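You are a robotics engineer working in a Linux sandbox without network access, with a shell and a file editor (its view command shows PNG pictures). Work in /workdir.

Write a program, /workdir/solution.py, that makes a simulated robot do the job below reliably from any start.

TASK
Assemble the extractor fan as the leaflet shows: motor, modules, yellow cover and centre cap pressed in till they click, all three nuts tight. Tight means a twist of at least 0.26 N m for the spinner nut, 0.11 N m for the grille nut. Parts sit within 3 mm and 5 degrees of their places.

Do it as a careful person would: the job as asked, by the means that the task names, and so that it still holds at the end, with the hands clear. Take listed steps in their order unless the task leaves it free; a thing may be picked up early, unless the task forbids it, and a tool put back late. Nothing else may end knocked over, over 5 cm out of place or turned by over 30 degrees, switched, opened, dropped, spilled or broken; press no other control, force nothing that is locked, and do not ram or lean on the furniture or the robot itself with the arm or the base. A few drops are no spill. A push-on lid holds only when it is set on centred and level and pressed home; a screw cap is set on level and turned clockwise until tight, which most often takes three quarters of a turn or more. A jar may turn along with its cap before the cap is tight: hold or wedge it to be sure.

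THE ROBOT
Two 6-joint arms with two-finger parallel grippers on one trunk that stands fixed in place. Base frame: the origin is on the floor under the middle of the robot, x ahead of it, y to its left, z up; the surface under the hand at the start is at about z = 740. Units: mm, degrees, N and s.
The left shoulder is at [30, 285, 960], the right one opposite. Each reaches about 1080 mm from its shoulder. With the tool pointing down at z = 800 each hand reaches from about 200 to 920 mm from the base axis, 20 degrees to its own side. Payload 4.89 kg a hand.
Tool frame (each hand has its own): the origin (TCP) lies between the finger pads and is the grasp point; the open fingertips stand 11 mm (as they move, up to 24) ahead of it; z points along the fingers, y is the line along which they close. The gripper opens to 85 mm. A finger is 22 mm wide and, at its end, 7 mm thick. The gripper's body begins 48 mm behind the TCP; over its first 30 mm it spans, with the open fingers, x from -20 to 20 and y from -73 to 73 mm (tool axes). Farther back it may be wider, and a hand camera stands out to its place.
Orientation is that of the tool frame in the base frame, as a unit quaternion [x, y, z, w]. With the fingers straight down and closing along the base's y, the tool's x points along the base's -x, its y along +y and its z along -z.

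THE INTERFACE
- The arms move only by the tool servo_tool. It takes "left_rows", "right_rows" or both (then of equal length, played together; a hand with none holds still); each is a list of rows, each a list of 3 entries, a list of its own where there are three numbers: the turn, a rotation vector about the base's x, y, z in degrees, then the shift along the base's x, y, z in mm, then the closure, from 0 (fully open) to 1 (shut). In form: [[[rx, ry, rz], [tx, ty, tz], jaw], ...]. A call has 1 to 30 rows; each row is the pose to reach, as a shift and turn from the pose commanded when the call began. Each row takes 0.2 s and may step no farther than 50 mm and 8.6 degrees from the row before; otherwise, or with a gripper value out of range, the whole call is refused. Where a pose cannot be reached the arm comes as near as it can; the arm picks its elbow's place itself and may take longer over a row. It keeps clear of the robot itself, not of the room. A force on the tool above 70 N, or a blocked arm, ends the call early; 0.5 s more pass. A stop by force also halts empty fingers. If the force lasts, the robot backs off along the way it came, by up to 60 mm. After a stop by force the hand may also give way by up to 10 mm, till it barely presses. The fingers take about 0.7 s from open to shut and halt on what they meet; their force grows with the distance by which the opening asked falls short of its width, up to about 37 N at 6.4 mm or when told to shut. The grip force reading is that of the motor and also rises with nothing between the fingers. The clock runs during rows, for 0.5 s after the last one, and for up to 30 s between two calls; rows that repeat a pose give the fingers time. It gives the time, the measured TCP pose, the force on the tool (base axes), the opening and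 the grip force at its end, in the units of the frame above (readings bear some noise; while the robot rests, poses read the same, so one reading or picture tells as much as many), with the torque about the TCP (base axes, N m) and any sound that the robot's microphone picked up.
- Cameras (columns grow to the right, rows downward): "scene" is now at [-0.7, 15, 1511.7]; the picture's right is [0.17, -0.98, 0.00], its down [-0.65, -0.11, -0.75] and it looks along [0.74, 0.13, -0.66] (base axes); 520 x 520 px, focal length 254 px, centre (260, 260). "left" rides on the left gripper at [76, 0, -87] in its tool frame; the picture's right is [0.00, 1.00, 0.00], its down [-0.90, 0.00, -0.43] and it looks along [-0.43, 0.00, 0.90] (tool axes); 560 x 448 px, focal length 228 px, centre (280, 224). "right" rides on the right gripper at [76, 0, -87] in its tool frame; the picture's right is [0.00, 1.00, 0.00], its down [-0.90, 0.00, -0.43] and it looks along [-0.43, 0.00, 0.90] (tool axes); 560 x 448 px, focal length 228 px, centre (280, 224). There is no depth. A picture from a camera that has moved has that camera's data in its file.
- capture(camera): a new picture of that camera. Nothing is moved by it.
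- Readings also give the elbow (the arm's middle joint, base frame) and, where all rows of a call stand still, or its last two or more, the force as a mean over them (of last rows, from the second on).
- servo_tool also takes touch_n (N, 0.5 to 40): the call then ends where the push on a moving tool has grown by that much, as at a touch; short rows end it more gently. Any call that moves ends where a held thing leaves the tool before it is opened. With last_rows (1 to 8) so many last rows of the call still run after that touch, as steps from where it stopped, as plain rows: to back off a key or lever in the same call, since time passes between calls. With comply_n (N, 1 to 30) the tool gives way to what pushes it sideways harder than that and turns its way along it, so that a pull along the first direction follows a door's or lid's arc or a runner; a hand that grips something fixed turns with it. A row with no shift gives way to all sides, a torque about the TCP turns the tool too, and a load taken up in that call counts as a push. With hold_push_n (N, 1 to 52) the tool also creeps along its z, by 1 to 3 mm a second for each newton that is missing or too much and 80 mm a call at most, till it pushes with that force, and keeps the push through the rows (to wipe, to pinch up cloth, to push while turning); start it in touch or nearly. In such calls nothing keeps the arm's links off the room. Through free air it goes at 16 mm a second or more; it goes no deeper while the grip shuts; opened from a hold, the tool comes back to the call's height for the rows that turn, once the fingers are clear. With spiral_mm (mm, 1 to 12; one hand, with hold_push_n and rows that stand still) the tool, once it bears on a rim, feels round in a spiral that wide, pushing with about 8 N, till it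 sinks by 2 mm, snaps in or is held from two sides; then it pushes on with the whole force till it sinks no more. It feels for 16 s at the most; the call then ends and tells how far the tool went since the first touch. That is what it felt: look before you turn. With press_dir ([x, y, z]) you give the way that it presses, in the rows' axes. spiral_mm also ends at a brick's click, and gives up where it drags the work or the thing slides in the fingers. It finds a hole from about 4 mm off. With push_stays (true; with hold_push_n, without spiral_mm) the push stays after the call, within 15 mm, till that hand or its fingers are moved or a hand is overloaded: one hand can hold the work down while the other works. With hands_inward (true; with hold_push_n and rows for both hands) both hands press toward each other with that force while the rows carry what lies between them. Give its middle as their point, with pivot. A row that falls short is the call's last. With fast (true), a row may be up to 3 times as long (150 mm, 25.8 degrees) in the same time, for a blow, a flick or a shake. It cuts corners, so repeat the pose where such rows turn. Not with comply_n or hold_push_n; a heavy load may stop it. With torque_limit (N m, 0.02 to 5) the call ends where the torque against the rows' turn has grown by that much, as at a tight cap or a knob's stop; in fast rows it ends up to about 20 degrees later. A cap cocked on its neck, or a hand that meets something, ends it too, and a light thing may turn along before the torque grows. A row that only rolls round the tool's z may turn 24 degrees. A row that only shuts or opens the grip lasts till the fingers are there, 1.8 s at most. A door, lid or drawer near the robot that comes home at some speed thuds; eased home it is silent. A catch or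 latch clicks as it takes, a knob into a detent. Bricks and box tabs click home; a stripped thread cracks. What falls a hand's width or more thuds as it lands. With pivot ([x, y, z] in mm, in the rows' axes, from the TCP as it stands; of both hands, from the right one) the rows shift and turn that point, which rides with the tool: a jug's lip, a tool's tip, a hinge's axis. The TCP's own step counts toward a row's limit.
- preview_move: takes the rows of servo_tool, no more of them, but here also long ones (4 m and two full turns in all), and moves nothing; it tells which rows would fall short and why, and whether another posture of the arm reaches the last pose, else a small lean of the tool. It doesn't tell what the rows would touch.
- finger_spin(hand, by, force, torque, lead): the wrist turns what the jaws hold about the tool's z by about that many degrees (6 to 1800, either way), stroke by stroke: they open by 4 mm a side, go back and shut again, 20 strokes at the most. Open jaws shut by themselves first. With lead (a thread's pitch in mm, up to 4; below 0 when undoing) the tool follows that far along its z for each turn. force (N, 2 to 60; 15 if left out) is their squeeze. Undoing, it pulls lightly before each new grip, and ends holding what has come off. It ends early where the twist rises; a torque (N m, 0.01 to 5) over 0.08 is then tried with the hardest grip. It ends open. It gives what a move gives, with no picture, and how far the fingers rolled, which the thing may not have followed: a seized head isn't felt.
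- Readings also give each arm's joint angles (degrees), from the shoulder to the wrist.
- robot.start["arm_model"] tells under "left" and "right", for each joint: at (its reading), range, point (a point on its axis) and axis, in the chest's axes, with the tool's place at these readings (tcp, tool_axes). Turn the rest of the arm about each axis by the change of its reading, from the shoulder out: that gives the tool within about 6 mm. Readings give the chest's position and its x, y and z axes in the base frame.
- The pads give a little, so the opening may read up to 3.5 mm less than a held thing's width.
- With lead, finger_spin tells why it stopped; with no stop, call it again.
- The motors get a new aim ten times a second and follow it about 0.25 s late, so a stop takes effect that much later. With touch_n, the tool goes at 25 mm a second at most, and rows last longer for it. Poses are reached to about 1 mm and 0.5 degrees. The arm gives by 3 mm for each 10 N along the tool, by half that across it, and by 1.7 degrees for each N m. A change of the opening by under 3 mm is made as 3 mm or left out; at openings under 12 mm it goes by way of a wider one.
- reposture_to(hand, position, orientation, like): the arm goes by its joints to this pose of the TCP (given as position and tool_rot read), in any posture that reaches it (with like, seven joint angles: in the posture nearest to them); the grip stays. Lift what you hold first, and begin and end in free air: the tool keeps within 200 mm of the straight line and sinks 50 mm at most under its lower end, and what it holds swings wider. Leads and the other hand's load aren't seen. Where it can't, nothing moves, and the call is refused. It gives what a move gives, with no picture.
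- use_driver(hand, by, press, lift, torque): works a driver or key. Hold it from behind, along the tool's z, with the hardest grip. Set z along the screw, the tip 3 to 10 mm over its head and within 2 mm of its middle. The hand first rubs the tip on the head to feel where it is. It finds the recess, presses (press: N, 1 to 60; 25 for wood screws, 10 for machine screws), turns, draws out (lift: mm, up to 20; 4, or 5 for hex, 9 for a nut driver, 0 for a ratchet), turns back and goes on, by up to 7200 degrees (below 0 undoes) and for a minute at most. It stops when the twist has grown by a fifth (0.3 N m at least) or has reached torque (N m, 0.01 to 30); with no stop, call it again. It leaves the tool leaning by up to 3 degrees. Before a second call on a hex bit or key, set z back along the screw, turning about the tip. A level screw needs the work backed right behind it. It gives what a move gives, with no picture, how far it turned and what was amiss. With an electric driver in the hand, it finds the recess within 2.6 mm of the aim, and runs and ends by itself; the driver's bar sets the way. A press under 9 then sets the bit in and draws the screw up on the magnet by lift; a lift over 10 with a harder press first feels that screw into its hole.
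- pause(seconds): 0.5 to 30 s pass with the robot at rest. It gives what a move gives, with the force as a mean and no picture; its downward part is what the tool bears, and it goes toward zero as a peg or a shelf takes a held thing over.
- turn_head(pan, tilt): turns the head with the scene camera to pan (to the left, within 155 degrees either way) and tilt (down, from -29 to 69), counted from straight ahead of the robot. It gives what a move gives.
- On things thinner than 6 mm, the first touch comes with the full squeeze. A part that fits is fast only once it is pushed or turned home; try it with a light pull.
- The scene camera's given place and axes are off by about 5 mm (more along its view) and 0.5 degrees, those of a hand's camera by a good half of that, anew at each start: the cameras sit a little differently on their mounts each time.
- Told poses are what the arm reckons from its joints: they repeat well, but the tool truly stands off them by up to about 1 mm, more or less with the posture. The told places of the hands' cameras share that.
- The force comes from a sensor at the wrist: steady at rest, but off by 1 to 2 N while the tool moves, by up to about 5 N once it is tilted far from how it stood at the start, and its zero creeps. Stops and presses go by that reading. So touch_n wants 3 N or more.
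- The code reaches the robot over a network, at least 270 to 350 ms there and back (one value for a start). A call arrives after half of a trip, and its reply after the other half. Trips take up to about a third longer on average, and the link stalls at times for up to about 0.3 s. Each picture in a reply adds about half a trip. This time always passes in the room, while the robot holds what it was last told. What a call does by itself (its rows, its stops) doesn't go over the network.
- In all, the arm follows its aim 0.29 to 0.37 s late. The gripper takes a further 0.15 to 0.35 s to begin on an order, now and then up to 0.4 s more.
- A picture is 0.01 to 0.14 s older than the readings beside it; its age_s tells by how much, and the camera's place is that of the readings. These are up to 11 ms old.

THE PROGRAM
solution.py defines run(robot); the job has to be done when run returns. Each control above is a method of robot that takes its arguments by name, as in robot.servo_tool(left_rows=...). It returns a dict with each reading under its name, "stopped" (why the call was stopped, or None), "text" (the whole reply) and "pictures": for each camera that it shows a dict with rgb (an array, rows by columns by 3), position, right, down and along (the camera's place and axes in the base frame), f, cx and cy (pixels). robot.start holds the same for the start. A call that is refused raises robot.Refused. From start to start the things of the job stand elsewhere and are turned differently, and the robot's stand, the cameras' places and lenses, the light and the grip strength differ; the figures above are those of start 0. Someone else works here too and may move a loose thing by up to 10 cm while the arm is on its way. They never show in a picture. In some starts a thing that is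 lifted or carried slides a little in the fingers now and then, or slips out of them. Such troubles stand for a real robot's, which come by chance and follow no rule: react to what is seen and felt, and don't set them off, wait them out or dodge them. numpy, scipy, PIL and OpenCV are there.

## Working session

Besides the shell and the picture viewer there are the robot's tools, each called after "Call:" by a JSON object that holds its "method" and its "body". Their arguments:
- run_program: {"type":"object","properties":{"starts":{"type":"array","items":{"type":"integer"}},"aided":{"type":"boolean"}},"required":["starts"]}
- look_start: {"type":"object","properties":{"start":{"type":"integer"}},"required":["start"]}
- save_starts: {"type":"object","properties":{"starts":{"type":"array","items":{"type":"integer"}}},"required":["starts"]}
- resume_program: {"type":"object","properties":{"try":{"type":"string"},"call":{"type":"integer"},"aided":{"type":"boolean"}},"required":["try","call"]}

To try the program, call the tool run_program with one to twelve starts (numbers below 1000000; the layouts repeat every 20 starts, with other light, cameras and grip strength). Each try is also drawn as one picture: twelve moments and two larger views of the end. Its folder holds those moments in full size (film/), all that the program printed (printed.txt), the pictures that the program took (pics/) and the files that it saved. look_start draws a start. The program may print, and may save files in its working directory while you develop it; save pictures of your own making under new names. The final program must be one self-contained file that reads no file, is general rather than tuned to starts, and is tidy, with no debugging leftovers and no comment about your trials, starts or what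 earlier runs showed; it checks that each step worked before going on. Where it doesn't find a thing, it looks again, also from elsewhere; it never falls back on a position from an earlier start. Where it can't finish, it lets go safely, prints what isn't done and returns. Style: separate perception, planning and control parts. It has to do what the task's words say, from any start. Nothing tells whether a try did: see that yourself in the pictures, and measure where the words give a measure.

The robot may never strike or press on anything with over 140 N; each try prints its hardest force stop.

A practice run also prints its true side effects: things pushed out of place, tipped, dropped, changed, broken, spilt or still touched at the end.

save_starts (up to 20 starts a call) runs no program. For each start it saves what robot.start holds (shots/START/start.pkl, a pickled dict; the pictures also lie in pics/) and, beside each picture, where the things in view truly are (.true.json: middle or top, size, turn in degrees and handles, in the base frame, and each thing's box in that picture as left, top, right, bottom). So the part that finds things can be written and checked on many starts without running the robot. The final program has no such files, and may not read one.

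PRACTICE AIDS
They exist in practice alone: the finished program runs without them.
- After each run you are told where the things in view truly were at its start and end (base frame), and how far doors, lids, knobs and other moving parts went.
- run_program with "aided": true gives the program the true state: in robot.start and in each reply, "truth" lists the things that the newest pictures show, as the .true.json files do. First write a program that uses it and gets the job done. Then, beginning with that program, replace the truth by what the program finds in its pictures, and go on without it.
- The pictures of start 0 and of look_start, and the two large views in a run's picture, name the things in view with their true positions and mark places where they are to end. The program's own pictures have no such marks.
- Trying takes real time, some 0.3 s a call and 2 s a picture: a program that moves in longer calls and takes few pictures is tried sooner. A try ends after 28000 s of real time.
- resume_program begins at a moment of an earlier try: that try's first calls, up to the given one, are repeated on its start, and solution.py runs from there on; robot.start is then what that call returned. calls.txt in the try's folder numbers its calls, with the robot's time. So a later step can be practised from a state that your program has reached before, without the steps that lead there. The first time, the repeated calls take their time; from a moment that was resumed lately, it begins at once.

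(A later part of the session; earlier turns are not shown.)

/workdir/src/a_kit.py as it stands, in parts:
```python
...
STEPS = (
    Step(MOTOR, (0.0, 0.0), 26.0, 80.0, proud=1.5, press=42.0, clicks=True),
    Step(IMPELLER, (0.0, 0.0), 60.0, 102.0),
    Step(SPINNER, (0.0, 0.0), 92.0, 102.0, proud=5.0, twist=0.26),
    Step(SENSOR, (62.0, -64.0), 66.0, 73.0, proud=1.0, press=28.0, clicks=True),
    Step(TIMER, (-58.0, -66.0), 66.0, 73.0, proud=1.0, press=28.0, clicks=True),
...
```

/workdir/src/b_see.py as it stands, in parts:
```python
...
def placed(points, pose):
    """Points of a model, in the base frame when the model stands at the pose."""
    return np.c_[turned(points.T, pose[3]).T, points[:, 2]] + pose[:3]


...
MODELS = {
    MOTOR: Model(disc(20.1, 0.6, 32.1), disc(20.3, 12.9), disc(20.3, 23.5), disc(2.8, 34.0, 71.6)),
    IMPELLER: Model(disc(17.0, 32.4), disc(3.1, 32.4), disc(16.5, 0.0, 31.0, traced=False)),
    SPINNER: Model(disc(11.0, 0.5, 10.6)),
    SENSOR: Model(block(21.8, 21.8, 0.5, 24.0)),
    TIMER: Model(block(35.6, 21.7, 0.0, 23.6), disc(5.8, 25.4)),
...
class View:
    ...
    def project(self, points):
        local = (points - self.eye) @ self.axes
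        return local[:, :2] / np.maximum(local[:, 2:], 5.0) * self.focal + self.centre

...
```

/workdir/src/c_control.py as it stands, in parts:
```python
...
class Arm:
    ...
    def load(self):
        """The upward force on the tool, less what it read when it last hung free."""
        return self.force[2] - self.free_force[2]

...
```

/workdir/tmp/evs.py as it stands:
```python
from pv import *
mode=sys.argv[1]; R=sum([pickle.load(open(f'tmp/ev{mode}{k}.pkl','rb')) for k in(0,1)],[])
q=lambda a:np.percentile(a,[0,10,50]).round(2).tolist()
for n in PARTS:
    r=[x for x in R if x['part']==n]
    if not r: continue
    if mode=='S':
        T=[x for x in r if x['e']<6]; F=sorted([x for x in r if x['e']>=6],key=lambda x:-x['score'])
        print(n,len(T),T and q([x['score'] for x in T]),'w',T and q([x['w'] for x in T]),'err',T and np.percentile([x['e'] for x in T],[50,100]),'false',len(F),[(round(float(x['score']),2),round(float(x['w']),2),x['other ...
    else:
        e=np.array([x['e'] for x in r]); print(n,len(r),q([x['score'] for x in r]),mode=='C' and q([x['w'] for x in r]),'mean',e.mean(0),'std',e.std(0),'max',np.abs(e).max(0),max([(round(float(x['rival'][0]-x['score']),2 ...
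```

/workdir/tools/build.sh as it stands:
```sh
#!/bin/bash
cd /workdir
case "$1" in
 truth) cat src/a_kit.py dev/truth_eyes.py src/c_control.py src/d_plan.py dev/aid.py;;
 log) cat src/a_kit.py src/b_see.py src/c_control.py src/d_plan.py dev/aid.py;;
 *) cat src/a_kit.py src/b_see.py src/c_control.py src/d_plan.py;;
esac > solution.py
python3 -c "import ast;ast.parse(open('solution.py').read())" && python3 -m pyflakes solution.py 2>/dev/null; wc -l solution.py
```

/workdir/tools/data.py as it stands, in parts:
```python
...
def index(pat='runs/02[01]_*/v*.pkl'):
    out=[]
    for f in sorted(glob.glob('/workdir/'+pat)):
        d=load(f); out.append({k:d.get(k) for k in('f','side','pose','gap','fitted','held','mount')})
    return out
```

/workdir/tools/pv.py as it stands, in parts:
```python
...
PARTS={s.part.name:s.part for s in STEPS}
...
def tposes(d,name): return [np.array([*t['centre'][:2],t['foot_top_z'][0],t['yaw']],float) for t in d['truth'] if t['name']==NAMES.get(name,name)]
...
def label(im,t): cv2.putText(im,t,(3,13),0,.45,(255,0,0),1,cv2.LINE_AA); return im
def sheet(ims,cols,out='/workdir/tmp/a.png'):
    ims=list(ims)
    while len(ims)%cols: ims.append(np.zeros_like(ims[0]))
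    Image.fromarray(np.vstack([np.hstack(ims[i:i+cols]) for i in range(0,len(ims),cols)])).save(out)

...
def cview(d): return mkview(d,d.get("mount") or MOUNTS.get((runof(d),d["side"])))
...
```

```bash
cd /workdir && for m in C; do (timeout 500 ./py tmp/ev.py 0 $m 'runs/022_*/v*.pkl' & timeout 500 ./py tmp/ev.py 1 $m 'runs/022_*/v*.pkl'; wait); ./py tmp/evs.py $m; done; cat tools/calall.py
```

```text
none 022_start47/v124.pkl terminal cover [array([ 532., -282.,  744.,  -91.])] None
motor 14 [0.49, 0.52, 0.66] [0.45, 0.47, 0.61] mean [ 0.29 -0.06  0.    0.  ] std [0.39 0.74 0.   0.  ] max [1.04 1.32 0.   0.  ] (-0.02, 'centre cap') dt 1.9
impeller 13 [0.68, 0.7, 0.8] [0.65, 0.66, 0.78] mean [ 0.06 -1.56  0.    0.  ] std [0.55 0.55 0.   0.  ] max [0.89 2.43 0.   0.  ] (-0.23, 'centre cap') dt 2.1
spinner nut 13 [0.74, 0.76, 0.81] [0.7, 0.7, 0.78] mean [ 0.07 -0.21  0.    0.  ] std [0.46 0.73 0.   0.  ] max [0.95 1.84 0.   0.  ] (-0.74, '') dt 1.9
humidity sensor 15 [0.62, 0.63, 0.72] [0.58, 0.6, 0.69] mean [ 0.12 -0.15  0.    0.06] std [0.63 0.33 0.   0.79] max [1.13 0.78 0.   1.97] (-0.62, '') dt 1.9
timer 14 [0.57, 0.65, 0.75] [0.52, 0.61, 0.72] mean [ 0.33 -0.23  0.    0.17] std [0.52 0.53 0.   0.58] max [1.69 1.19 0.   1.38] (-0.57, '') dt 2.2
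capacitor 12 [0.76, 0.76, 0.81] [0.71, 0.71, 0.77] mean [ 0.19 -0.08  0.    0.  ] std [0.62 0.64 0.   0.  ] max [1.17 1.26 0.   0.  ] (-0.22, 'grille nut') dt 1.4
terminal cover 13 [0.81, 0.83, 0.91] [0.79, 0.82, 0.87] mean [ 0.29 -0.18  0.   -0.03] std [0.57 0.43 0.   0.28] max [1.1  1.06 0.   0.59] (-0.81, '') dt 2.0
insect screen 12 [0.7, 0.72, 0.76] [0.69, 0.69, 0.74] mean [-0.2  -0.23  0.    0.  ] std [0.47 0.4  0.   0.  ] max [0.85 1.13 0.   0.  ] (0.05, 'centre cap') dt 1.7
grille 13 [0.74, 0.74, 0.78] [0.72, 0.72, 0.75] mean [-0.09 -0.14  0.   -0.07] std [0.33 0.5  0.   0.22] max [0.62 0.91 0.   0.43] (-0.74, '') dt 3.0
grille nut 25 [0.63, 0.69, 0.81] [0.59, 0.6, 0.76] mean [ 0.03 -0.1   0.    0.  ] std [0.44 0.57 0.   0.  ] max [0.76 1.11 0.   0.  ] (-0.63, '') dt 0.5
centre cap 13 [0.67, 0.75, 0.84] [0.65, 0.71, 0.81] mean [ 0.3  -0.02  0.    0.  ] std [0.63 0.54 0.   0.  ] max [1.48 1.   0.   0.  ] (-0.44, 'impeller') dt 0.4
from pv import *
I=index(sys.argv[2] if len(sys.argv)>2 else 'runs/02[01]_*/v*.pkl'); out={}; k=int(sys.argv[1])
for n,(run,g) in enumerate(itertools.groupby(I,key=runof)):
    if n%2!=k: continue
    g=list(g)
    for side in('right','left'):
        c=[i for i in g if i['side']==side]
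        j=[j for j in range(len(c)-3) if abs(abs(c[j]['pose'][3]-c[j+1]['pose'][3])-230)<3 and abs(c[j]['pose'][2]-920)<2]
        if not j: continue
        ds=[load(i['f']) for i in c[j[0]:j[0]+4]]; M=told_mount(load(c[0]['f'])); vs=[mkview(d,M) for d in ds]; t=tposes(ds[0],'fan housing')[0]
        m,p,s=calibrate(vs,fan_model(STEPS[:ds[0]['fitted']]),t+(1,1,0,.5),M); out[run,side]=m
        print(run,side,ds[0]['fitted'],m[0],(m[1]*M[1].inv()).as_rotvec(degrees=True),p-t,round(s,2))
pickle.dump(out,open(f'/workdir/tmp/mounts{min(out)[0]}.pkl','wb'))
```

```bash
cd /workdir && (timeout 500 ./py tools/calall.py 0 'runs/022_*/v*.pkl' & timeout 500 ./py tools/calall.py 1 'runs/022_*/v*.pkl'; wait); ls tmp/mounts*; for m in H; do (timeout 300 ./py tmp/ev.py 0 $m 'runs/022_*/v*.pkl' & timeout 300 ./py tmp/ev.py 1 $m 'runs/022_*/v*.pkl'; wait); ./py tmp/evs.py $m; done
```

```text
022_start25 right 0 [ 79.25  -2.16 -93.1 ] [-0.03  0.17 -0.  ] [ 0.01 -0.18  0.    0.26] 0.71
022_start25 left 4 [ 79.08  -2.33 -89.43] [-0.12 -0.08 -0.  ] [-0.43 -0.22  0.    0.53] 0.62
022_start38 right 0 [ 74.59   0.07 -90.03] [ 0.03  0.01 -0.  ] [-0.76  0.05  0.   -0.28] 0.69
022_start38 left 7 [ 73.48  -0.14 -87.17] [-0.07  0.06 -0.  ] [-0.31 -0.    0.    0.02] 0.71
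022_start40 right 0 [ 77.76  -0.51 -91.13] [-0.07 -0.2  -0.  ] [0.06 0.42 0.   0.08] 0.57
022_start40 left 1 [ 80.73  -0.28 -89.99] [-0.32  0.15 -0.  ] [-0.07 -0.53  0.    0.18] 0.64
022_start47 right 0 [ 79.6   -0.35 -84.  ] [ 0.39 -0.13 -0.  ] [ 0.57 -0.15  0.    0.23] 0.63
022_start47 left 7 [ 74.08  -4.2  -83.95] [-0.22 -0.31 -0.  ] [-0.23 -0.35  0.    0.47] 0.56
022_start51 right 0 [ 74.37  -0.23 -87.28] [ 0.22  0.26 -0.  ] [-0.04 -0.05  0.   -0.17] 0.62
022_start51 left 0 [ 77.9    0.25 -91.76] [0.24 0.25 0.  ] [-0.69 -0.58  0.   -0.02] 0.74
022_start56 right 0 [ 72.21  -0.83 -82.98] [-0.29  0.12  0.  ] [-0.58  1.33  0.   -0.26] 0.61
022_start56 left 4 [ 77.3    0.43 -92.22] [-0.21  0.1  -0.  ] [-0.13 -0.07  0.    0.49] 0.71
022_start23 right 0 [ 74.02  -0.3  -91.72] [-0.16  0.17  0.  ] [0.4  0.06 0.   0.08] 0.61
022_start23 left 7 [ 70.95  -1.1  -82.96] [ 0.16 -0.   -0.  ] [0.39 0.06 0.   0.49] 0.69
022_start35 right 0 [ 76.74   0.16 -87.31] [-0.01  0.01 -0.  ] [-0.09  0.19  0.    0.21] 0.76
022_start35 left 7 [ 72.84  -1.13 -84.42] [ 0.01 -0.26 -0.  ] [-0.37 -0.37  0.    0.44] 0.71
022_start39 right 0 [ 76.87   1.19 -87.57] [-0.11  0.33 -0.  ] [ 1.25 -0.4   0.   -0.4 ] 0.64
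022_start39 left 3 [ 73.13  -2.31 -85.16] [-0.09  0.17 -0.  ] [-0.44 -0.32  0.    0.07] 0.64
022_start44 right 0 [ 77.68  -0.43 -86.42] [ 0.26 -0.15  0.  ] [ 1.02 -0.29  0.   -0.25] 0.71
022_start44 left 1 [ 75.64   0.5  -87.11] [-0.04  0.19  0.  ] [-0.3   0.59  0.   -0.22] 0.67
022_start48 right 0 [ 74.99  -3.34 -89.8 ] [ 0.3   0.14 -0.  ] [-0.85 -0.15  0.    0.46] 0.76
022_start48 left 7 [ 78.21   0.43 -89.98] [ 0.03  0.03 -0.  ] [0.12 0.38 0.   0.13] 0.61
022_start52 right 0 [ 78.12  -3.46 -93.72] [ 0.21  0.28 -0.  ] [ 0.79 -0.08  0.    0.06] 0.67
022_start52 left 7 [ 78.69   0.59 -82.41] [-0.15 -0.22 -0.  ] [-0.05  1.2   0.   -0.22] 0.71
tmp/mounts020_start20.pkl
tmp/mounts020_start28.pkl
tmp/mounts022_start23.pkl
tmp/mounts022_start25.pkl
motor 24 [0.58, 0.65, 0.71] False mean [0.12 0.03 0.   0.01] std [0.66 0.47 0.   0.22] max [1.43 1.13 0.   0.41] [0.69, 0.72, 0.77] dt 1.6
impeller 26 [0.6, 0.66, 0.71] False mean [-0.03 -0.21  0.    0.04] std [0.48 0.66 0.   0.22] max [1.24 1.44 0.   0.43] [0.55, 0.56, 0.59] dt 1.6
spinner nut 24 [0.64, 0.64, 0.71] False mean [ 0.07 -0.16  0.   -0.  ] std [0.58 0.54 0.   0.25] max [1.24 1.14 0.   0.55] [0.68, 0.72, 0.77] dt 1.6
humidity sensor 26 [0.49, 0.59, 0.66] False mean [-0.06 -0.1   0.    0.16] std [0.77 0.48 0.   0.23] max [1.68 0.9  0.   0.59] [0.32, 0.58, 0.76] dt 2.7
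timer 24 [0.57, 0.6, 0.66] False mean [-0.14 -0.12  0.    0.11] std [0.7  0.56 0.   0.27] max [1.65 1.15 0.   0.6 ] [0.37, 0.44, 0.64] dt 2.4
capacitor 27 [0.56, 0.6, 0.65] False mean [ 0.16 -0.04  0.    0.07] std [0.65 0.55 0.   0.28] max [1.32 1.59 0.   0.59] [0.54, 0.6, 0.64] dt 2.9
terminal cover 24 [0.49, 0.51, 0.6] False mean [ 0.09 -0.15  0.    0.07] std [0.71 0.66 0.   0.34] max [1.37 1.35 0.   0.69] [0.42, 0.51, 0.66] dt 2.4
insect screen 24 [0.62, 0.66, 0.71] False mean [-0.26 -0.08  0.    0.16] std [0.47 0.56 0.   0.33] max [1.28 1.18 0.   0.63] [0.43, 0.48, 0.51] dt 1.7
grille nut 24 [0.57, 0.63, 0.7] False mean [ 0.18 -0.02  0.   -0.04] std [0.77 0.5  0.   0.38] max [2.07 1.17 0.   0.99] [0.69, 0.7, 0.73] dt 1.1
centre cap 12 [0.73, 0.79, 0.84] False mean [ 0.04  0.01  0.   -0.12] std [0.75 0.49 0.   0.34] max [1.55 1.01 0.   0.96] [0.56, 0.6, 0.62] dt 0.6
```

```bash
cd /workdir && tools/build.sh && cp solution.py tmp/solution_v1.py
```

```text
1286 solution.py
```

Call:
{"method": "run_program", "body": {"starts": [60,61,62,66,67,69,70,73,74,76,77,79]}}

```text
start 60: the program ran to its end; ended at 760 s after 261 calls; force stops 0; side effects: none; picture: runs/023_start60/film.png
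truly, at the start (base frame, mm): fan housing middle [581.0, 124.0, 802.0], turned -38.0 degrees; fan impeller middle [727.0, -121.0, 760.0], turned -87.0 degrees; motor capacitor middle [611.0, -257.0, 760.0], turned -87.0 degrees; insect screen middle [556.0, 453.0, 753.0], turned -88.0 degrees; front grille middle [721.0, 458.0, 778.0], turned -88.0 degrees; fan motor middle [747.0, -276.0, 782.0], turned -87.0 degrees; spinner nut middle [672.0, -290.0, 750.0], turned -87.0 degrees; timer module middle [614.0, -107.0, 756.0], turned -87.0 degrees; humidity sensor middle [601.0, -216.0, 756.0], turned 77.0 degrees; terminal cover middle [540.0, -125.0, 752.0], turned -87.0 degrees; grille nut middle [544.0, -215.0, 750.0], turned -87.0 degrees; grille nut middle [547.0, -290.0, 750.0], turned -87.0 degrees; centre cap middle [669.0, -215.0, 750.0], turned -87.0 degrees; green parts tray middle [661.0, 456.0, 745.0], turned -88.0 degrees; module tray middle [648.0, -196.0, 745.0], turned -87.0 degrees; fan leaflet middle [926.0, 68.0, 873.0], turned -91.0 degrees
truly, at the end (base frame, mm): fan housing middle [580.0, 124.0, 802.0], turned -38.0 degrees; fan impeller middle [581.0, 125.0, 816.0], turned -125.0 degrees; insect screen middle [579.0, 123.0, 835.0], turned -109.0 degrees; front grille middle [580.0, 124.0, 836.0], turned 143.0 degrees; fan motor middle [580.0, 124.0, 804.0], turned -65.0 degrees; spinner nut middle [580.0, 124.0, 839.0], turned -76.0 degrees; timer module middle [494.0, 107.0, 818.0], turned 143.0 degrees; humidity sensor middle [590.0, 36.0, 818.0], turned -37.0 degrees; grille nut middle [638.0, 80.0, 857.0], turned -151.0 degrees; grille nut middle [522.0, 169.0, 857.0], turned 27.0 degrees; centre cap middle [580.0, 124.0, 870.0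], turned -47.0 degrees; green parts tray middle [661.0, 456.0, 745.0], turned -88.0 degrees; module tray middle [648.0, -196.0, 745.0], turned -87.0 degrees
The fan is assembled.

start 61: the program ran to its end; ended at 781 s after 263 calls; force stops 0; side effects: none; picture: runs/023_start61/film.png
truly, at the start (base frame, mm): fan housing middle [669.0, 61.0, 802.0], turned 9.0 degrees; fan impeller middle [827.0, -161.0, 760.0], turned -88.0 degrees; motor capacitor middle [711.0, -297.0, 760.0], turned -88.0 degrees; insect screen middle [686.0, 430.0, 753.0], turned -100.0 degrees; front grille middle [848.0, 401.0, 778.0], turned -100.0 degrees; fan motor middle [847.0, -317.0, 782.0], turned -88.0 degrees; spinner nut middle [772.0, -330.0, 750.0], turned -88.0 degrees; timer module middle [715.0, -147.0, 756.0], turned -88.0 degrees; humidity sensor middle [705.0, -212.0, 756.0], turned -88.0 degrees; terminal cover middle [640.0, -165.0, 752.0], turned -88.0 degrees; grille nut middle [644.0, -255.0, 750.0], turned -88.0 degrees; grille nut middle [647.0, -330.0, 750.0], turned -88.0 degrees; centre cap middle [769.0, -255.0, 750.0], turned -88.0 degrees; module tray middle [748.0, -235.0, 745.0], turned -88.0 degrees; yellow t-shirt middle [1033.0, -355.0, 776.0], its own corners (two of the hem, then the upper outer ends) [[954.0, -360.0, 745.0], [1026.0, -352.0, 745.0], [1083.0, -454.0, 745.0], [978.0, -279.0, 745.0]], the middle of its top edge [1117.0, -378.0, 749.0], 21% lying open; green parts tray middle [789.0, 411.0, 745.0], turned -100.0 degrees
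truly, at the end (base frame, mm): fan housing middle [670.0, 60.0, 802.0], turned 9.0 degrees; fan impeller middle [669.0, 62.0, 816.0], turned -76.0 degrees; insect screen middle [670.0, 60.0, 835.0], turned -127.0 degrees; front grille middle [669.0, 60.0, 836.0], turned -171.0 degrees; spinner nut middle [670.0, 60.0, 839.0], turned -103.0 degrees; timer module middle [622.0, -14.0, 818.0], turned -171.0 degrees; humidity sensor middle [741.0, 7.0, 818.0], turned -81.0 degrees; grille nut middle [597.0, 49.0, 857.0], turned 74.0 degrees; grille nut middle [742.0, 72.0, 857.0], turned -105.0 degrees; centre cap middle [669.0, 60.0, 870.0], turned -44.0 degrees; green parts tray middle [789.0, 411.0, 745.0], turned -100.0 degrees; module tray middle [748.0, -235.0, 745.0], turned -88.0 degrees
Trying the terminal cover again: the housing could not be made out.
The fan is assembled.

start 62: the program ran to its end; ended at 743 s after 253 calls; force stops 0; side effects: none; picture: runs/023_start62/film.png
truly, at the start (base frame, mm): fan housing middle [650.0, 84.0, 802.0], turned 65.0 degrees; fan impeller middle [776.0, -196.0, 760.0], turned -93.0 degrees; motor capacitor middle [647.0, -321.0, 760.0], turned -93.0 degrees; insect screen middle [610.0, 370.0, 753.0], turned -90.0 degrees; front grille middle [775.0, 370.0, 778.0], turned -90.0 degrees; fan motor middle [780.0, -353.0, 782.0], turned -93.0 degrees; spinner nut middle [705.0, -359.0, 750.0], turned -93.0 degrees; timer module middle [665.0, -171.0, 756.0], turned -93.0 degrees; humidity sensor middle [650.0, -236.0, 756.0], turned -93.0 degrees; terminal cover middle [590.0, -182.0, 752.0], turned -93.0 degrees; grille nut middle [585.0, -272.0, 750.0], turned -93.0 degrees; grille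 nut middle [580.0, -347.0, 750.0], turned -93.0 degrees; centre cap middle [709.0, -284.0, 750.0], turned -93.0 degrees; module tray middle [690.0, -263.0, 745.0], turned -93.0 degrees; green parts tray middle [715.0, 370.0, 745.0], turned -90.0 degrees; yellow t-shirt middle [983.0, -356.0, 776.0], its own corners (two of the hem, then the upper outer ends) [[904.0, -360.0, 745.0], [976.0, -352.0, 745.0], [1032.0, -454.0, 745.0], [928.0, -279.0, 745.0]], the middle of its top edge [1067.0, -379.0, 749.0], 21% lying open
truly, at the end (base frame, mm): fan housing middle [652.0, 85.0, 802.0], turned 63.0 degrees; fan impeller middle [651.0, 86.0, 816.0], turned -71.0 degrees; insect screen middle [652.0, 84.0, 835.0], turned -103.0 degrees; front grille middle [652.0, 84.0, 836.0], turned -117.0 degrees; spinner nut middle [652.0, 85.0, 839.0], turned -86.0 degrees; timer module middle [685.0, 3.0, 818.0], turned -116.0 degrees; humidity sensor middle [737.0, 111.0, 818.0], turned -26.0 degrees; grille nut middle [684.0, 150.0, 857.0], turned -53.0 degrees; grille nut middle [619.0, 20.0, 857.0], turned 125.0 degrees; centre cap middle [652.0, 84.0, 870.0], turned -57.0 degrees; green parts tray middle [715.0, 370.0, 745.0], turned -90.0 degrees; module tray middle [690.0, -263.0, 745.0], turned -93.0 degrees
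The fan is assembled.

start 66: the program ran to its end; ended at 751 s after 263 calls; force stops 0; side effects: none; picture: runs/023_start66/film.png
truly, at the start (base frame, mm): fan housing middle [647.0, 76.0, 802.0], turned 146.0 degrees; fan impeller middle [779.0, -182.0, 760.0], turned -93.0 degrees; motor capacitor middle [650.0, -306.0, 760.0], turned -93.0 degrees; insect screen middle [615.0, 428.0, 753.0], turned -100.0 degrees; front grille middle [777.0, 399.0, 778.0], turned -100.0 degrees; fan motor middle [783.0, -339.0, 782.0], turned -93.0 degrees; spinner nut middle [707.0, -344.0, 750.0], turned -93.0 degrees; timer module middle [668.0, -157.0, 756.0], turned -93.0 degrees; humidity sensor middle [653.0, -221.0, 756.0], turned -93.0 degrees; terminal cover middle [593.0, -167.0, 752.0], turned -93.0 degrees; grille nut middle [587.0, -257.0, 750.0], turned -93.0 degrees; grille nut middle [583.0, -332.0, 750.0], turned -93.0 degrees; centre cap middle [712.0, -269.0, 750.0], turned -93.0 degrees; module tray middle [693.0, -248.0, 745.0], turned -93.0 degrees
truly, at the end (base frame, mm): fan housing middle [648.0, 76.0, 802.0], turned 143.0 degrees; fan impeller middle [648.0, 78.0, 816.0], turned -85.0 degrees; insect screen middle [649.0, 76.0, 835.0], turned -124.0 degrees; front grille middle [648.0, 76.0, 836.0], turned -37.0 degrees; spinner nut middle [648.0, 76.0, 839.0], turned -107.0 degrees; timer module middle [734.0, 94.0, 818.0], turned -37.0 degrees; humidity sensor middle [637.0, 165.0, 818.0], turned -37.0 degrees; grille nut middle [706.0, 32.0, 857.0], turned -157.0 degrees; grille nut middle [590.0, 120.0, 857.0], turned 26.0 degrees; centre cap middle [648.0, 76.0, 870.0], turned -68.0 degrees; green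 parts tray middle [718.0, 410.0, 745.0], turned -100.0 degrees; module tray middle [693.0, -248.0, 745.0], turned -93.0 degrees
The fan is assembled.

start 67: the program ran to its end; ended at 704 s after 246 calls; force stops 0; side effects: none; picture: runs/023_start67/film.png
truly, at the start (base frame, mm): fan housing middle [643.0, -47.0, 802.0], turned 14.0 degrees; fan impeller middle [729.0, -290.0, 760.0], turned -92.0 degrees; motor capacitor middle [602.0, -417.0, 760.0], turned -92.0 degrees; insect screen middle [560.0, 270.0, 753.0], turned -90.0 degrees; front grille middle [725.0, 270.0, 778.0], turned -90.0 degrees; fan motor middle [736.0, -447.0, 782.0], turned -92.0 degrees; spinner nut middle [661.0, -454.0, 750.0], turned -92.0 degrees; timer module middle [618.0, -268.0, 756.0], turned -92.0 degrees; humidity sensor middle [598.0, -316.0, 756.0], turned 36.0 degrees; terminal cover middle [542.0, -280.0, 752.0], turned -92.0 degrees; grille nut middle [539.0, -370.0, 750.0], turned -92.0 degrees; grille nut middle [536.0, -445.0, 750.0], turned -92.0 degrees; centre cap middle [664.0, -379.0, 750.0], turned -92.0 degrees; module tray middle [645.0, -359.0, 745.0], turned -92.0 degrees; green parts tray middle [665.0, 270.0, 745.0], turned -90.0 degrees; yellow t-shirt middle [933.0, -455.0, 776.0], its own corners (two of the hem, then the upper outer ends) [[854.0, -460.0, 745.0], [926.0, -452.0, 745.0], [983.0, -554.0, 745.0], [878.0, -379.0, 745.0]], the middle of its top edge [1017.0, -478.0, 749.0], 21% lying open
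truly, at the end (base frame, mm): fan housing middle [644.0, -46.0, 802.0], turned 8.0 degrees; fan impeller middle [644.0, -45.0, 816.0], turned -96.0 degrees; insect screen middle [644.0, -47.0, 835.0], turned -110.0 degrees; front grille middle [644.0, -46.0, 836.0], turned -171.0 degrees; fan motor middle [644.0, -46.0, 804.0], turned -84.0 degrees; spinner nut middle [644.0, -46.0, 839.0], turned -117.0 degrees; timer module middle [596.0, -120.0, 818.0], turned -172.0 degrees; humidity sensor middle [714.0, -100.0, 818.0], turned 9.0 degrees; grille nut middle [571.0, -57.0, 857.0], turned 55.0 degrees; centre cap middle [644.0, -46.0, 870.0], turned -69.0 degrees; module tray middle [645.0, -359.0, 745.0], turned -92.0 degrees; green parts tray middle [665.0, 270.0, 745.0], turned -90.0 degrees
The fan is assembled.

start 69: the program ran to its end; ended at 753 s after 258 calls; force stops 0; side effects: none; picture: runs/023_start69/film.png
truly, at the start (base frame, mm): fan housing middle [562.0, 131.0, 802.0], turned -120.0 degrees; fan impeller middle [664.0, -142.0, 760.0], turned -84.0 degrees; motor capacitor middle [556.0, -286.0, 760.0], turned -84.0 degrees; insect screen middle [510.0, 420.0, 753.0], turned -90.0 degrees; front grille middle [675.0, 420.0, 778.0], turned -90.0 degrees; fan motor middle [693.0, -296.0, 782.0], turned -84.0 degrees; spinner nut middle [619.0, -314.0, 750.0], turned -84.0 degrees; timer module middle [550.0, -135.0, 756.0], turned -84.0 degrees; humidity sensor middle [545.0, -201.0, 756.0], turned -84.0 degrees; terminal cover middle [477.0, -158.0, 752.0], turned -84.0 degrees; grille nut middle [487.0, -248.0, 750.0], turned -84.0 degrees; grille nut middle [494.0, -322.0, 750.0], turned -84.0 degrees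; centre cap middle [611.0, -240.0, 750.0], turned -84.0 degrees; module tray middle [589.0, -222.0, 745.0], turned -84.0 degrees; green parts tray middle [615.0, 420.0, 745.0], turned -90.0 degrees; fan leaflet middle [907.0, 82.0, 873.0], turned -88.0 degrees
truly, at the end (base frame, mm): fan housing middle [565.0, 131.0, 802.0], turned -122.0 degrees; fan impeller middle [565.0, 132.0, 816.0], turned -113.0 degrees; insect screen middle [565.0, 131.0, 835.0], turned -100.0 degrees; front grille middle [565.0, 132.0, 836.0], turned 58.0 degrees; fan motor middle [565.0, 131.0, 804.0], turned -55.0 degrees; spinner nut middle [565.0, 131.0, 839.0], turned -88.0 degrees; timer module middle [540.0, 216.0, 818.0], turned 58.0 degrees; terminal cover middle [648.0, 132.0, 815.0], turned 58.0 degrees; grille nut middle [526.0, 70.0, 857.0], turned 123.0 degrees; grille nut middle [604.0, 193.0, 857.0], turned -52.0 degrees; centre cap middle [565.0, 132.0, 870.0], turned -42.0 degrees; green parts tray middle [615.0, 420.0, 745.0], turned -90.0 degrees; module tray middle [589.0, -222.0, 745.0], turned -84.0 degrees
The fan is assembled.

start 70: the program ran to its end; ended at 749 s after 260 calls; force stops 0; side effects: none; picture: runs/023_start70/film.png
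truly, at the start (base frame, mm): fan housing middle [619.0, -7.0, 802.0], turned -74.0 degrees; fan impeller middle [720.0, -253.0, 760.0], turned -87.0 degrees; motor capacitor middle [606.0, -391.0, 760.0], turned -87.0 degrees; insect screen middle [555.0, 291.0, 753.0], turned -94.0 degrees; front grille middle [720.0, 280.0, 778.0], turned -94.0 degrees; fan motor middle [742.0, -408.0, 782.0], turned -87.0 degrees; spinner nut middle [668.0, -422.0, 750.0], turned -87.0 degrees; timer module middle [607.0, -241.0, 756.0], turned -87.0 degrees; humidity sensor middle [599.0, -306.0, 756.0], turned -87.0 degrees; terminal cover middle [533.0, -260.0, 752.0], turned -87.0 degrees; grille nut middle [539.0, -350.0, 750.0], turned -87.0 degrees; grille nut middle [543.0, -425.0, 750.0], turned -87.0 degrees; centre cap middle [664.0, -347.0, 750.0], turned -87.0 degrees; module tray middle [642.0, -329.0, 745.0], turned -87.0 degrees; green parts tray middle [660.0, 284.0, 745.0], turned -94.0 degrees
truly, at the end (base frame, mm): fan housing middle [619.0, -8.0, 802.0], turned -75.0 degrees; fan impeller middle [618.0, -7.0, 816.0], turned -71.0 degrees; insect screen middle [619.0, -9.0, 835.0], turned -116.0 degrees; front grille middle [619.0, -8.0, 836.0], turned 105.0 degrees; fan motor middle [619.0, -8.0, 804.0], turned -68.0 degrees; spinner nut middle [619.0, -8.0, 839.0], turned -89.0 degrees; timer module middle [540.0, 30.0, 818.0], turned 105.0 degrees; grille nut middle [638.0, -79.0, 857.0], turned 172.0 degrees; grille nut middle [599.0, 62.0, 857.0], turned -7.0 degrees; centre cap middle [619.0, -8.0, 870.0], turned -68.0 degrees; module tray middle [642.0, -329.0, 745.0], turned -87.0 degrees; green parts tray middle [660.0, 284.0, 745.0],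 turned -94.0 degrees
The fan is assembled.

start 73: the program ran to its end; ended at 728 s after 254 calls; force stops 0; side effects: none; picture: runs/023_start73/film.png
truly, at the start (base frame, mm): fan housing middle [558.0, 108.0, 802.0], turned 163.0 degrees; fan impeller middle [726.0, -138.0, 760.0], turned -93.0 degrees; motor capacitor middle [598.0, -263.0, 760.0], turned -93.0 degrees; insect screen middle [560.0, 420.0, 753.0], turned -90.0 degrees; front grille middle [725.0, 420.0, 778.0], turned -90.0 degrees; fan motor middle [731.0, -295.0, 782.0], turned -93.0 degrees; spinner nut middle [656.0, -301.0, 750.0], turned -93.0 degrees; timer module middle [615.0, -114.0, 756.0], turned -93.0 degrees; humidity sensor middle [600.0, -178.0, 756.0], turned -93.0 degrees; terminal cover middle [540.0, -125.0, 752.0], turned -93.0 degrees; grille nut middle [535.0, -215.0, 750.0], turned -93.0 degrees; grille nut middle [531.0, -290.0, 750.0], turned -93.0 degrees; centre cap middle [659.0, -237.0, 750.0], turned 137.0 degrees; green parts tray middle [665.0, 420.0, 745.0], turned -90.0 degrees; module tray middle [641.0, -205.0, 745.0], turned -93.0 degrees
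truly, at the end (base frame, mm): fan housing middle [558.0, 109.0, 802.0], turned 160.0 degrees; fan impeller middle [557.0, 110.0, 816.0], turned -79.0 degrees; insect screen middle [558.0, 108.0, 835.0], turned -105.0 degrees; front grille middle [558.0, 108.0, 836.0], turned -20.0 degrees; spinner nut middle [558.0, 109.0, 839.0], turned -88.0 degrees; timer module middle [635.0, 151.0, 818.0], turned -20.0 degrees; humidity sensor middle [521.0, 190.0, 818.0], turned 70.0 degrees; grille nut middle [489.0, 134.0, 857.0], turned 37.0 degrees; centre cap middle [558.0, 108.0, 870.0], turned 179.0 degrees; green parts tray middle [665.0, 420.0, 745.0], turned -90.0 degrees; module tray middle [641.0, -205.0, 745.0], turned -93.0 degrees
The fan is assembled.

start 74: the program ran to its end; ended at 714 s after 251 calls; force stops 0; side effects: none; picture: runs/023_start74/film.png
truly, at the start (base frame, mm): fan housing middle [669.0, 118.0, 802.0], turned 107.0 degrees; fan impeller middle [777.0, -119.0, 760.0], turned -90.0 degrees; motor capacitor middle [655.0, -250.0, 760.0], turned -90.0 degrees; insect screen middle [646.0, 475.0, 753.0], turned -100.0 degrees; front grille middle [808.0, 446.0, 778.0], turned -100.0 degrees; fan motor middle [790.0, -275.0, 782.0], turned -90.0 degrees; spinner nut middle [715.0, -285.0, 750.0], turned -90.0 degrees; timer module middle [665.0, -100.0, 756.0], turned -90.0 degrees; humidity sensor middle [653.0, -165.0, 756.0], turned -90.0 degrees; terminal cover middle [590.0, -115.0, 752.0], turned -90.0 degrees; grille nut middle [590.0, -205.0, 750.0], turned -90.0 degrees; grille nut middle [590.0, -280.0, 750.0], turned -90.0 degrees; centre cap middle [739.0, -210.0, 750.0], turned 116.0 degrees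; module tray middle [695.0, -190.0, 745.0], turned -90.0 degrees
truly, at the end (base frame, mm): fan housing middle [668.0, 118.0, 802.0], turned 107.0 degrees; fan impeller middle [668.0, 119.0, 816.0], turned -119.0 degrees; insect screen middle [669.0, 118.0, 835.0], turned -113.0 degrees; front grille middle [668.0, 118.0, 836.0], turned -73.0 degrees; spinner nut middle [668.0, 118.0, 839.0], turned -87.0 degrees; timer module middle [748.0, 82.0, 818.0], turned -73.0 degrees; humidity sensor middle [711.0, 196.0, 818.0], turned 17.0 degrees; grille nut middle [646.0, 188.0, 857.0], turned -6.0 degrees; grille nut middle [690.0, 48.0, 857.0], turned 170.0 degrees; centre cap middle [668.0, 118.0, 870.0], turned 153.0 degrees; green parts tray middle [749.0, 457.0, 745.0], turned -100.0 degrees; module tray middle [695.0, -190.0, 745.0], turned -90.0 degrees
The fan is assembled.

start 76: the program ran to its end; ended at 750 s after 264 calls; force stops 0; side effects: none; picture: runs/023_start76/film.png
truly, at the start (base frame, mm): fan housing middle [776.0, -6.0, 802.0], turned -170.0 degrees; fan impeller middle [883.0, -237.0, 760.0], turned -93.0 degrees; motor capacitor middle [755.0, -362.0, 760.0], turned -93.0 degrees; insect screen middle [738.0, 371.0, 753.0], turned -96.0 degrees; front grille middle [902.0, 353.0, 778.0], turned -96.0 degrees; fan motor middle [888.0, -394.0, 782.0], turned -93.0 degrees; spinner nut middle [813.0, -400.0, 750.0], turned -93.0 degrees; timer module middle [772.0, -212.0, 756.0], turned -93.0 degrees; humidity sensor middle [757.0, -277.0, 756.0], turned -93.0 degrees; terminal cover middle [697.0, -224.0, 752.0], turned -93.0 degrees; grille nut middle [692.0, -313.0, 750.0], turned -93.0 degrees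; grille nut middle [688.0, -388.0, 750.0], turned -93.0 degrees; centre cap middle [817.0, -325.0, 750.0], turned -93.0 degrees; module tray middle [798.0, -304.0, 745.0], turned -93.0 degrees
truly, at the end (base frame, mm): fan housing middle [777.0, -6.0, 802.0], turned -175.0 degrees; fan impeller middle [777.0, -5.0, 816.0], turned -85.0 degrees; insect screen middle [776.0, -7.0, 835.0], turned -117.0 degrees; front grille middle [777.0, -6.0, 836.0], turned 5.0 degrees; fan motor middle [777.0, -6.0, 804.0], turned -88.0 degrees; spinner nut middle [777.0, -6.0, 839.0], turned -106.0 degrees; timer module middle [829.0, 65.0, 818.0], turned 5.0 degrees; humidity sensor middle [709.0, 52.0, 818.0], turned 5.0 degrees; centre cap middle [777.0, -6.0, 870.0], turned -73.0 degrees
The fan is assembled.

start 77: the program ran to its end; ended at 705 s after 249 calls; force stops 0; side effects: none; picture: runs/023_start77/film.png
truly, at the start (base frame, mm): fan housing middle [578.0, 83.0, 802.0], turned 42.0 degrees; fan impeller middle [662.0, -154.0, 760.0], turned -87.0 degrees; motor capacitor middle [549.0, -292.0, 760.0], turned -87.0 degrees; insect screen middle [510.0, 370.0, 753.0], turned -90.0 degrees; front grille middle [675.0, 370.0, 778.0], turned -90.0 degrees; fan motor middle [685.0, -309.0, 782.0], turned -87.0 degrees; spinner nut middle [611.0, -324.0, 750.0], turned -87.0 degrees; timer module middle [549.0, -142.0, 756.0], turned -87.0 degrees; humidity sensor middle [552.0, -196.0, 756.0], turned 80.0 degrees; terminal cover middle [475.0, -162.0, 752.0], turned -87.0 degrees; grille nut middle [481.0, -251.0, 750.0], turned -87.0 degrees; grille nut middle [485.0, -326.0, 750.0], turned -87.0 degrees; centre cap middle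 [603.0, -265.0, 750.0], turned -20.0 degrees; module tray middle [585.0, -230.0, 745.0], turned -87.0 degrees; yellow t-shirt middle [883.0, -355.0, 776.0], its own corners (two of the hem, then the upper outer ends) [[804.0, -360.0, 745.0], [876.0, -352.0, 745.0], [933.0, -454.0, 745.0], [828.0, -279.0, 745.0]], the middle of its top edge [967.0, -378.0, 749.0], 21% lying open; small washing tub middle [880.0, -365.0, 785.0], turned -90.0 degrees
truly, at the end (base frame, mm): fan housing middle [578.0, 84.0, 802.0], turned 42.0 degrees; fan impeller middle [578.0, 85.0, 816.0], turned -74.0 degrees; insect screen middle [579.0, 83.0, 835.0], turned -107.0 degrees; front grille middle [578.0, 84.0, 836.0], turned -138.0 degrees; fan motor middle [578.0, 84.0, 804.0], turned -74.0 degrees; spinner nut middle [578.0, 84.0, 839.0], turned -90.0 degrees; timer module middle [579.0, -4.0, 818.0], turned -138.0 degrees; humidity sensor middle [667.0, 77.0, 818.0], turned 42.0 degrees; grille nut middle [633.0, 132.0, 857.0], turned -71.0 degrees; grille nut middle [524.0, 35.0, 857.0], turned 125.0 degrees; centre cap middle [578.0, 84.0, 870.0], turned 10.0 degrees; green parts tray middle [615.0, 370.0, 745.0], turned -90.0 degrees; module tray middle [585.0, -230.0, 745.0], turned -87.0 degrees
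The fan is assembled.

start 79: the program ran to its end; ended at 785 s after 273 calls; force stops 0; side effects: none; picture: runs/023_start79/film.png
truly, at the start (base frame, mm): fan housing middle [784.0, 70.0, 802.0], turned 117.0 degrees; fan impeller middle [877.0, -168.0, 760.0], turned -90.0 degrees; motor capacitor middle [755.0, -300.0, 760.0], turned -90.0 degrees; insect screen middle [710.0, 370.0, 753.0], turned -90.0 degrees; front grille middle [875.0, 370.0, 778.0], turned -90.0 degrees; fan motor middle [890.0, -325.0, 782.0], turned -90.0 degrees; spinner nut middle [815.0, -335.0, 750.0], turned -90.0 degrees; timer module middle [765.0, -150.0, 756.0], turned -90.0 degrees; humidity sensor middle [753.0, -215.0, 756.0], turned -90.0 degrees; terminal cover middle [690.0, -165.0, 752.0], turned -90.0 degrees; grille nut middle [690.0, -255.0, 750.0], turned -90.0 degrees; grille nut middle [690.0, -330.0, 750.0], turned -90.0 degrees; centre cap middle [815.0, -260.0, 750.0], turned -90.0 degrees; module tray middle [795.0, -240.0, 745.0], turned -90.0 degrees
truly, at the end (base frame, mm): fan housing middle [784.0, 70.0, 802.0], turned 117.0 degrees; fan impeller middle [784.0, 71.0, 816.0], turned -76.0 degrees; insect screen middle [785.0, 70.0, 835.0], turned -109.0 degrees; front grille middle [784.0, 70.0, 836.0], turned -63.0 degrees; spinner nut middle [784.0, 70.0, 839.0], turned -93.0 degrees; timer module middle [870.0, 48.0, 818.0], turned -63.0 degrees; humidity sensor middle [813.0, 154.0, 818.0], turned 27.0 degrees; grille nut middle [751.0, 135.0, 857.0], turned -5.0 degrees; grille nut middle [818.0, 5.0, 857.0], turned -177.0 degrees; centre cap middle [784.0, 70.0, 870.0], turned -60.0 degrees
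The fan is assembled.
```

View /workdir/runs/023_start61/film.png

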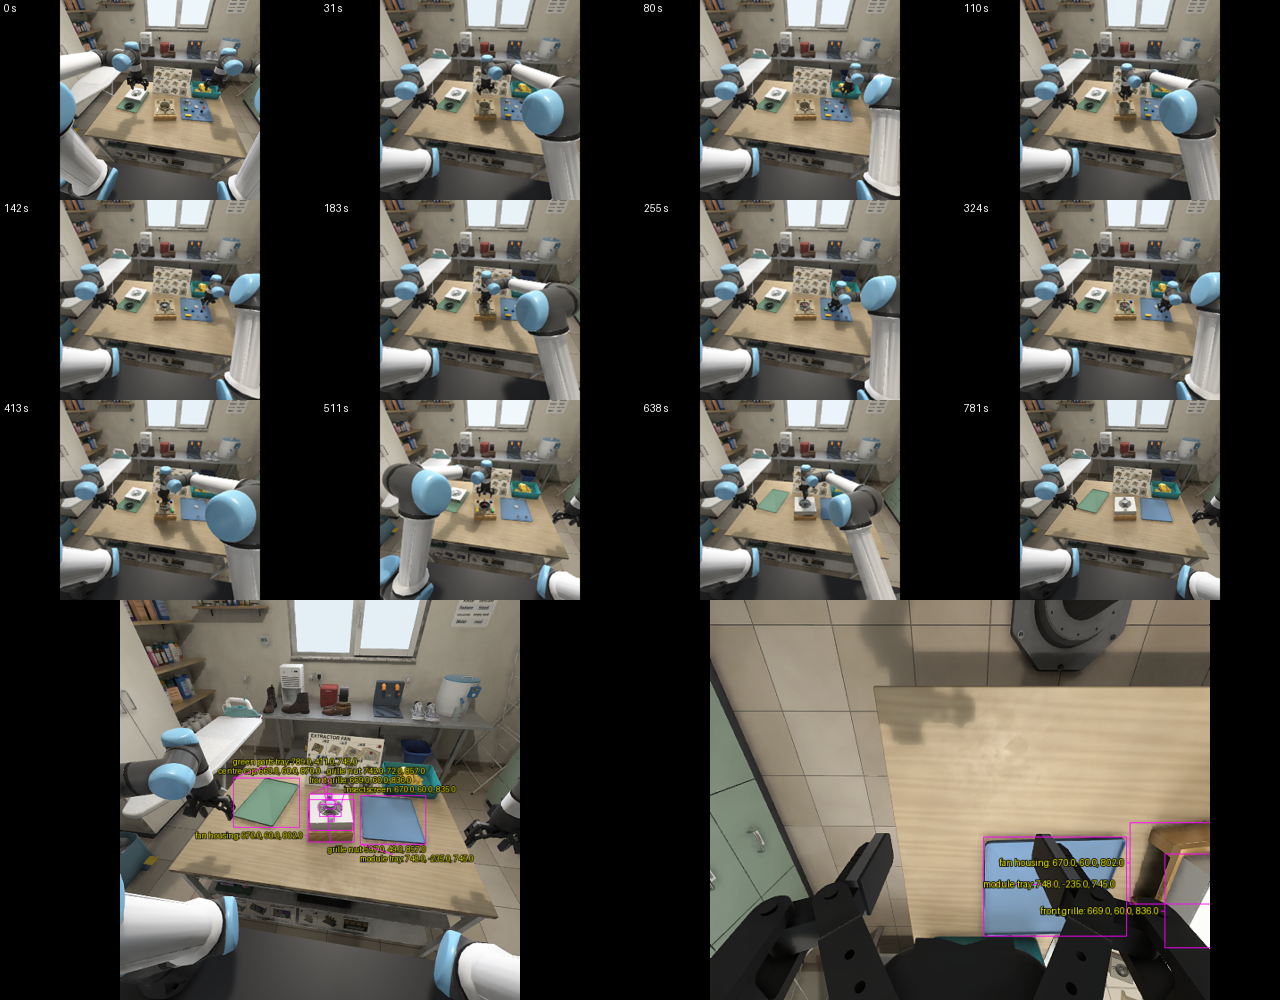

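```bash
cd /workdir && ls runs/023_start61 runs/023_start61/film && ls runs/023_start61/pics | wc -l && sed -n 1,12p runs/023_start61/calls.txt && cat tools/vm.py tools/data.py tools/lg.sh; du -sh runs
```

```text
runs/023_start61:
calls.txt
film
film.png
pics
printed.txt
solution.py

runs/023_start61/film:
00_0s.png
01_31s.png
02_80s.png
03_110s.png
04_142s.png
05_183s.png
06_255s.png
07_324s.png
08_413s.png
09_511s.png
10_638s.png
11_781s.png
130
1 2.3 s servo_tool
2 5.2 s servo_tool
3 5.6 s capture
4 17.3 s servo_tool
5 17.7 s capture
6 24.7 s servo_tool
7 25.0 s capture
8 29.2 s servo_tool
9 29.7 s capture
10 31.4 s servo_tool
11 31.8 s capture
12 49.3 s servo_tool
import sys,pickle,numpy as np,cv2
from PIL import Image
# vm.py out cols scale crop(x0,y0,x1,y1 or -) files
out,cols,s,crop=sys.argv[1],int(sys.argv[2]),float(sys.argv[3]),sys.argv[4]
ims=[]
for f in sys.argv[5:]:
    d=pickle.load(open(f,'rb')); im=d['pic']['rgb']
    if crop!='-':
        x0,y0,x1,y1=map(int,crop.split(',')); im=im[y0:y1,x0:x1]
    im=cv2.resize(im,None,fx=s,fy=s,interpolation=cv2.INTER_CUBIC if s>1 else cv2.INTER_AREA)
    cv2.putText(im,f"{f.split('/')[-1][:-4]} {d['side'][0]} f{d['fitted']} {d['held'] or ''} z{d['pose'][2]:.0f}",(3,12),0,.42,(255,0,255),1,cv2.LINE_AA)
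    ims.append(im)
while len(ims)%cols: ims.append(np.zeros_like(ims[0]))
Image.fromarray(np.vstack([np.hstack(ims[i:i+cols]) for i in range(0,len(ims),cols)])).save(out)
import pickle,glob,numpy as np
def load(f): d=pickle.load(open(f,'rb')); d['f']=f; return d
def index(pat='runs/02[01]_*/v*.pkl'):
    out=[]
    for f in sorted(glob.glob('/workdir/'+pat)):
        d=load(f); out.append({k:d.get(k) for k in('f','side','pose','gap','fitted','held','mount')})
    return out
#!/bin/bash
# lg.sh rundir from to
awk -v a=$2 -v b=$3 '{ if (match($0,/^  #[0-9]+/)) n=substr($0,4,RLENGTH-3)+0; if(n>=a&&n<=b) print}' /workdir/runs/$1/log.txt | sed -E -e "s/\['stopped in row ([0-9]+) \((left|right) hand\): the force on the tool[^]]*\]/TOUCH\1/" -e "s/\['stopped in row ([0-9]+) \((left|right) hand\): the torque[^]]*\]/TORQ\1/" -e "s/, /,/g" -e "s/  +/ /g" -e "s/'//g" -e "s/ t=[0-9.]+//" | cut -c1-${4:-210}
2.1G	runs
```

```bash
cd /workdir && cat > tmp/t20.py <<'EOF'
from pv import *
ims=[]
for run in ('022_start25','022_start48'):
  I=index(f'runs/{run}/v*.pkl')
  for name in ('humidity sensor','timer','terminal cover','grille'):
    part=PARTS[name]
    c=[i for i in I if STEPS[i['fitted']].part is part and not i['held'] and i['pose'][2]<900 and i['gap']>part.width+8]
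    d=load(c[-1]['f']); v=cview(d); t=tposes(d,name)[0]
    half=max(part.size[:2])/2+8; g=np.linspace(half,-half,400); x,y=np.meshgrid(g,g,indexing='ij')
    z=t[2]+MODELS[part].shapes[0].z[-1]
    pts=placed(np.c_[x.ravel(),y.ravel(),np.zeros(x.size)],np.array([t[0],t[1],z,t[3]]))
    im=cv2.remap(d['pic']['rgb'],v.project(pts).reshape(400,400,2).astype(np.float32),None,cv2.INTER_CUBIC)
    ims.append(label(np.ascontiguousarray(im),f'{name} {t[3]:.0f}'))
sheet(ims,4)
EOF
./py tmp/t20.py; ls runs/003_start5 | head -50
```

```text
blue_0.pkl
blue_0.png
blue_1.pkl
blue_1.png
blue_2.pkl
blue_2.png
blue_3.pkl
blue_3.png
blue_4.pkl
blue_4.png
blue_5.pkl
blue_5.png
blue_6.pkl
blue_6.png
blue_7.pkl
blue_7.png
blue_8.pkl
blue_8.png
calls.txt
film
film.png
green_0.pkl
green_0.png
green_1.pkl
green_1.png
green_2.pkl
green_2.png
green_3.pkl
green_3.png
hous_0.pkl
hous_0.png
hous_1.pkl
hous_1.png
hous_2.pkl
hous_2.png
hous_3.pkl
hous_3.png
hous_4.pkl
hous_4.png
hous_5.pkl
hous_5.png
hous_6.pkl
hous_6.png
hous_7.pkl
hous_7.png
leaf_0_0.pkl
leaf_0_0.png
leaf_0_1.pkl
leaf_0_1.png
leaf_0_2.pkl
```

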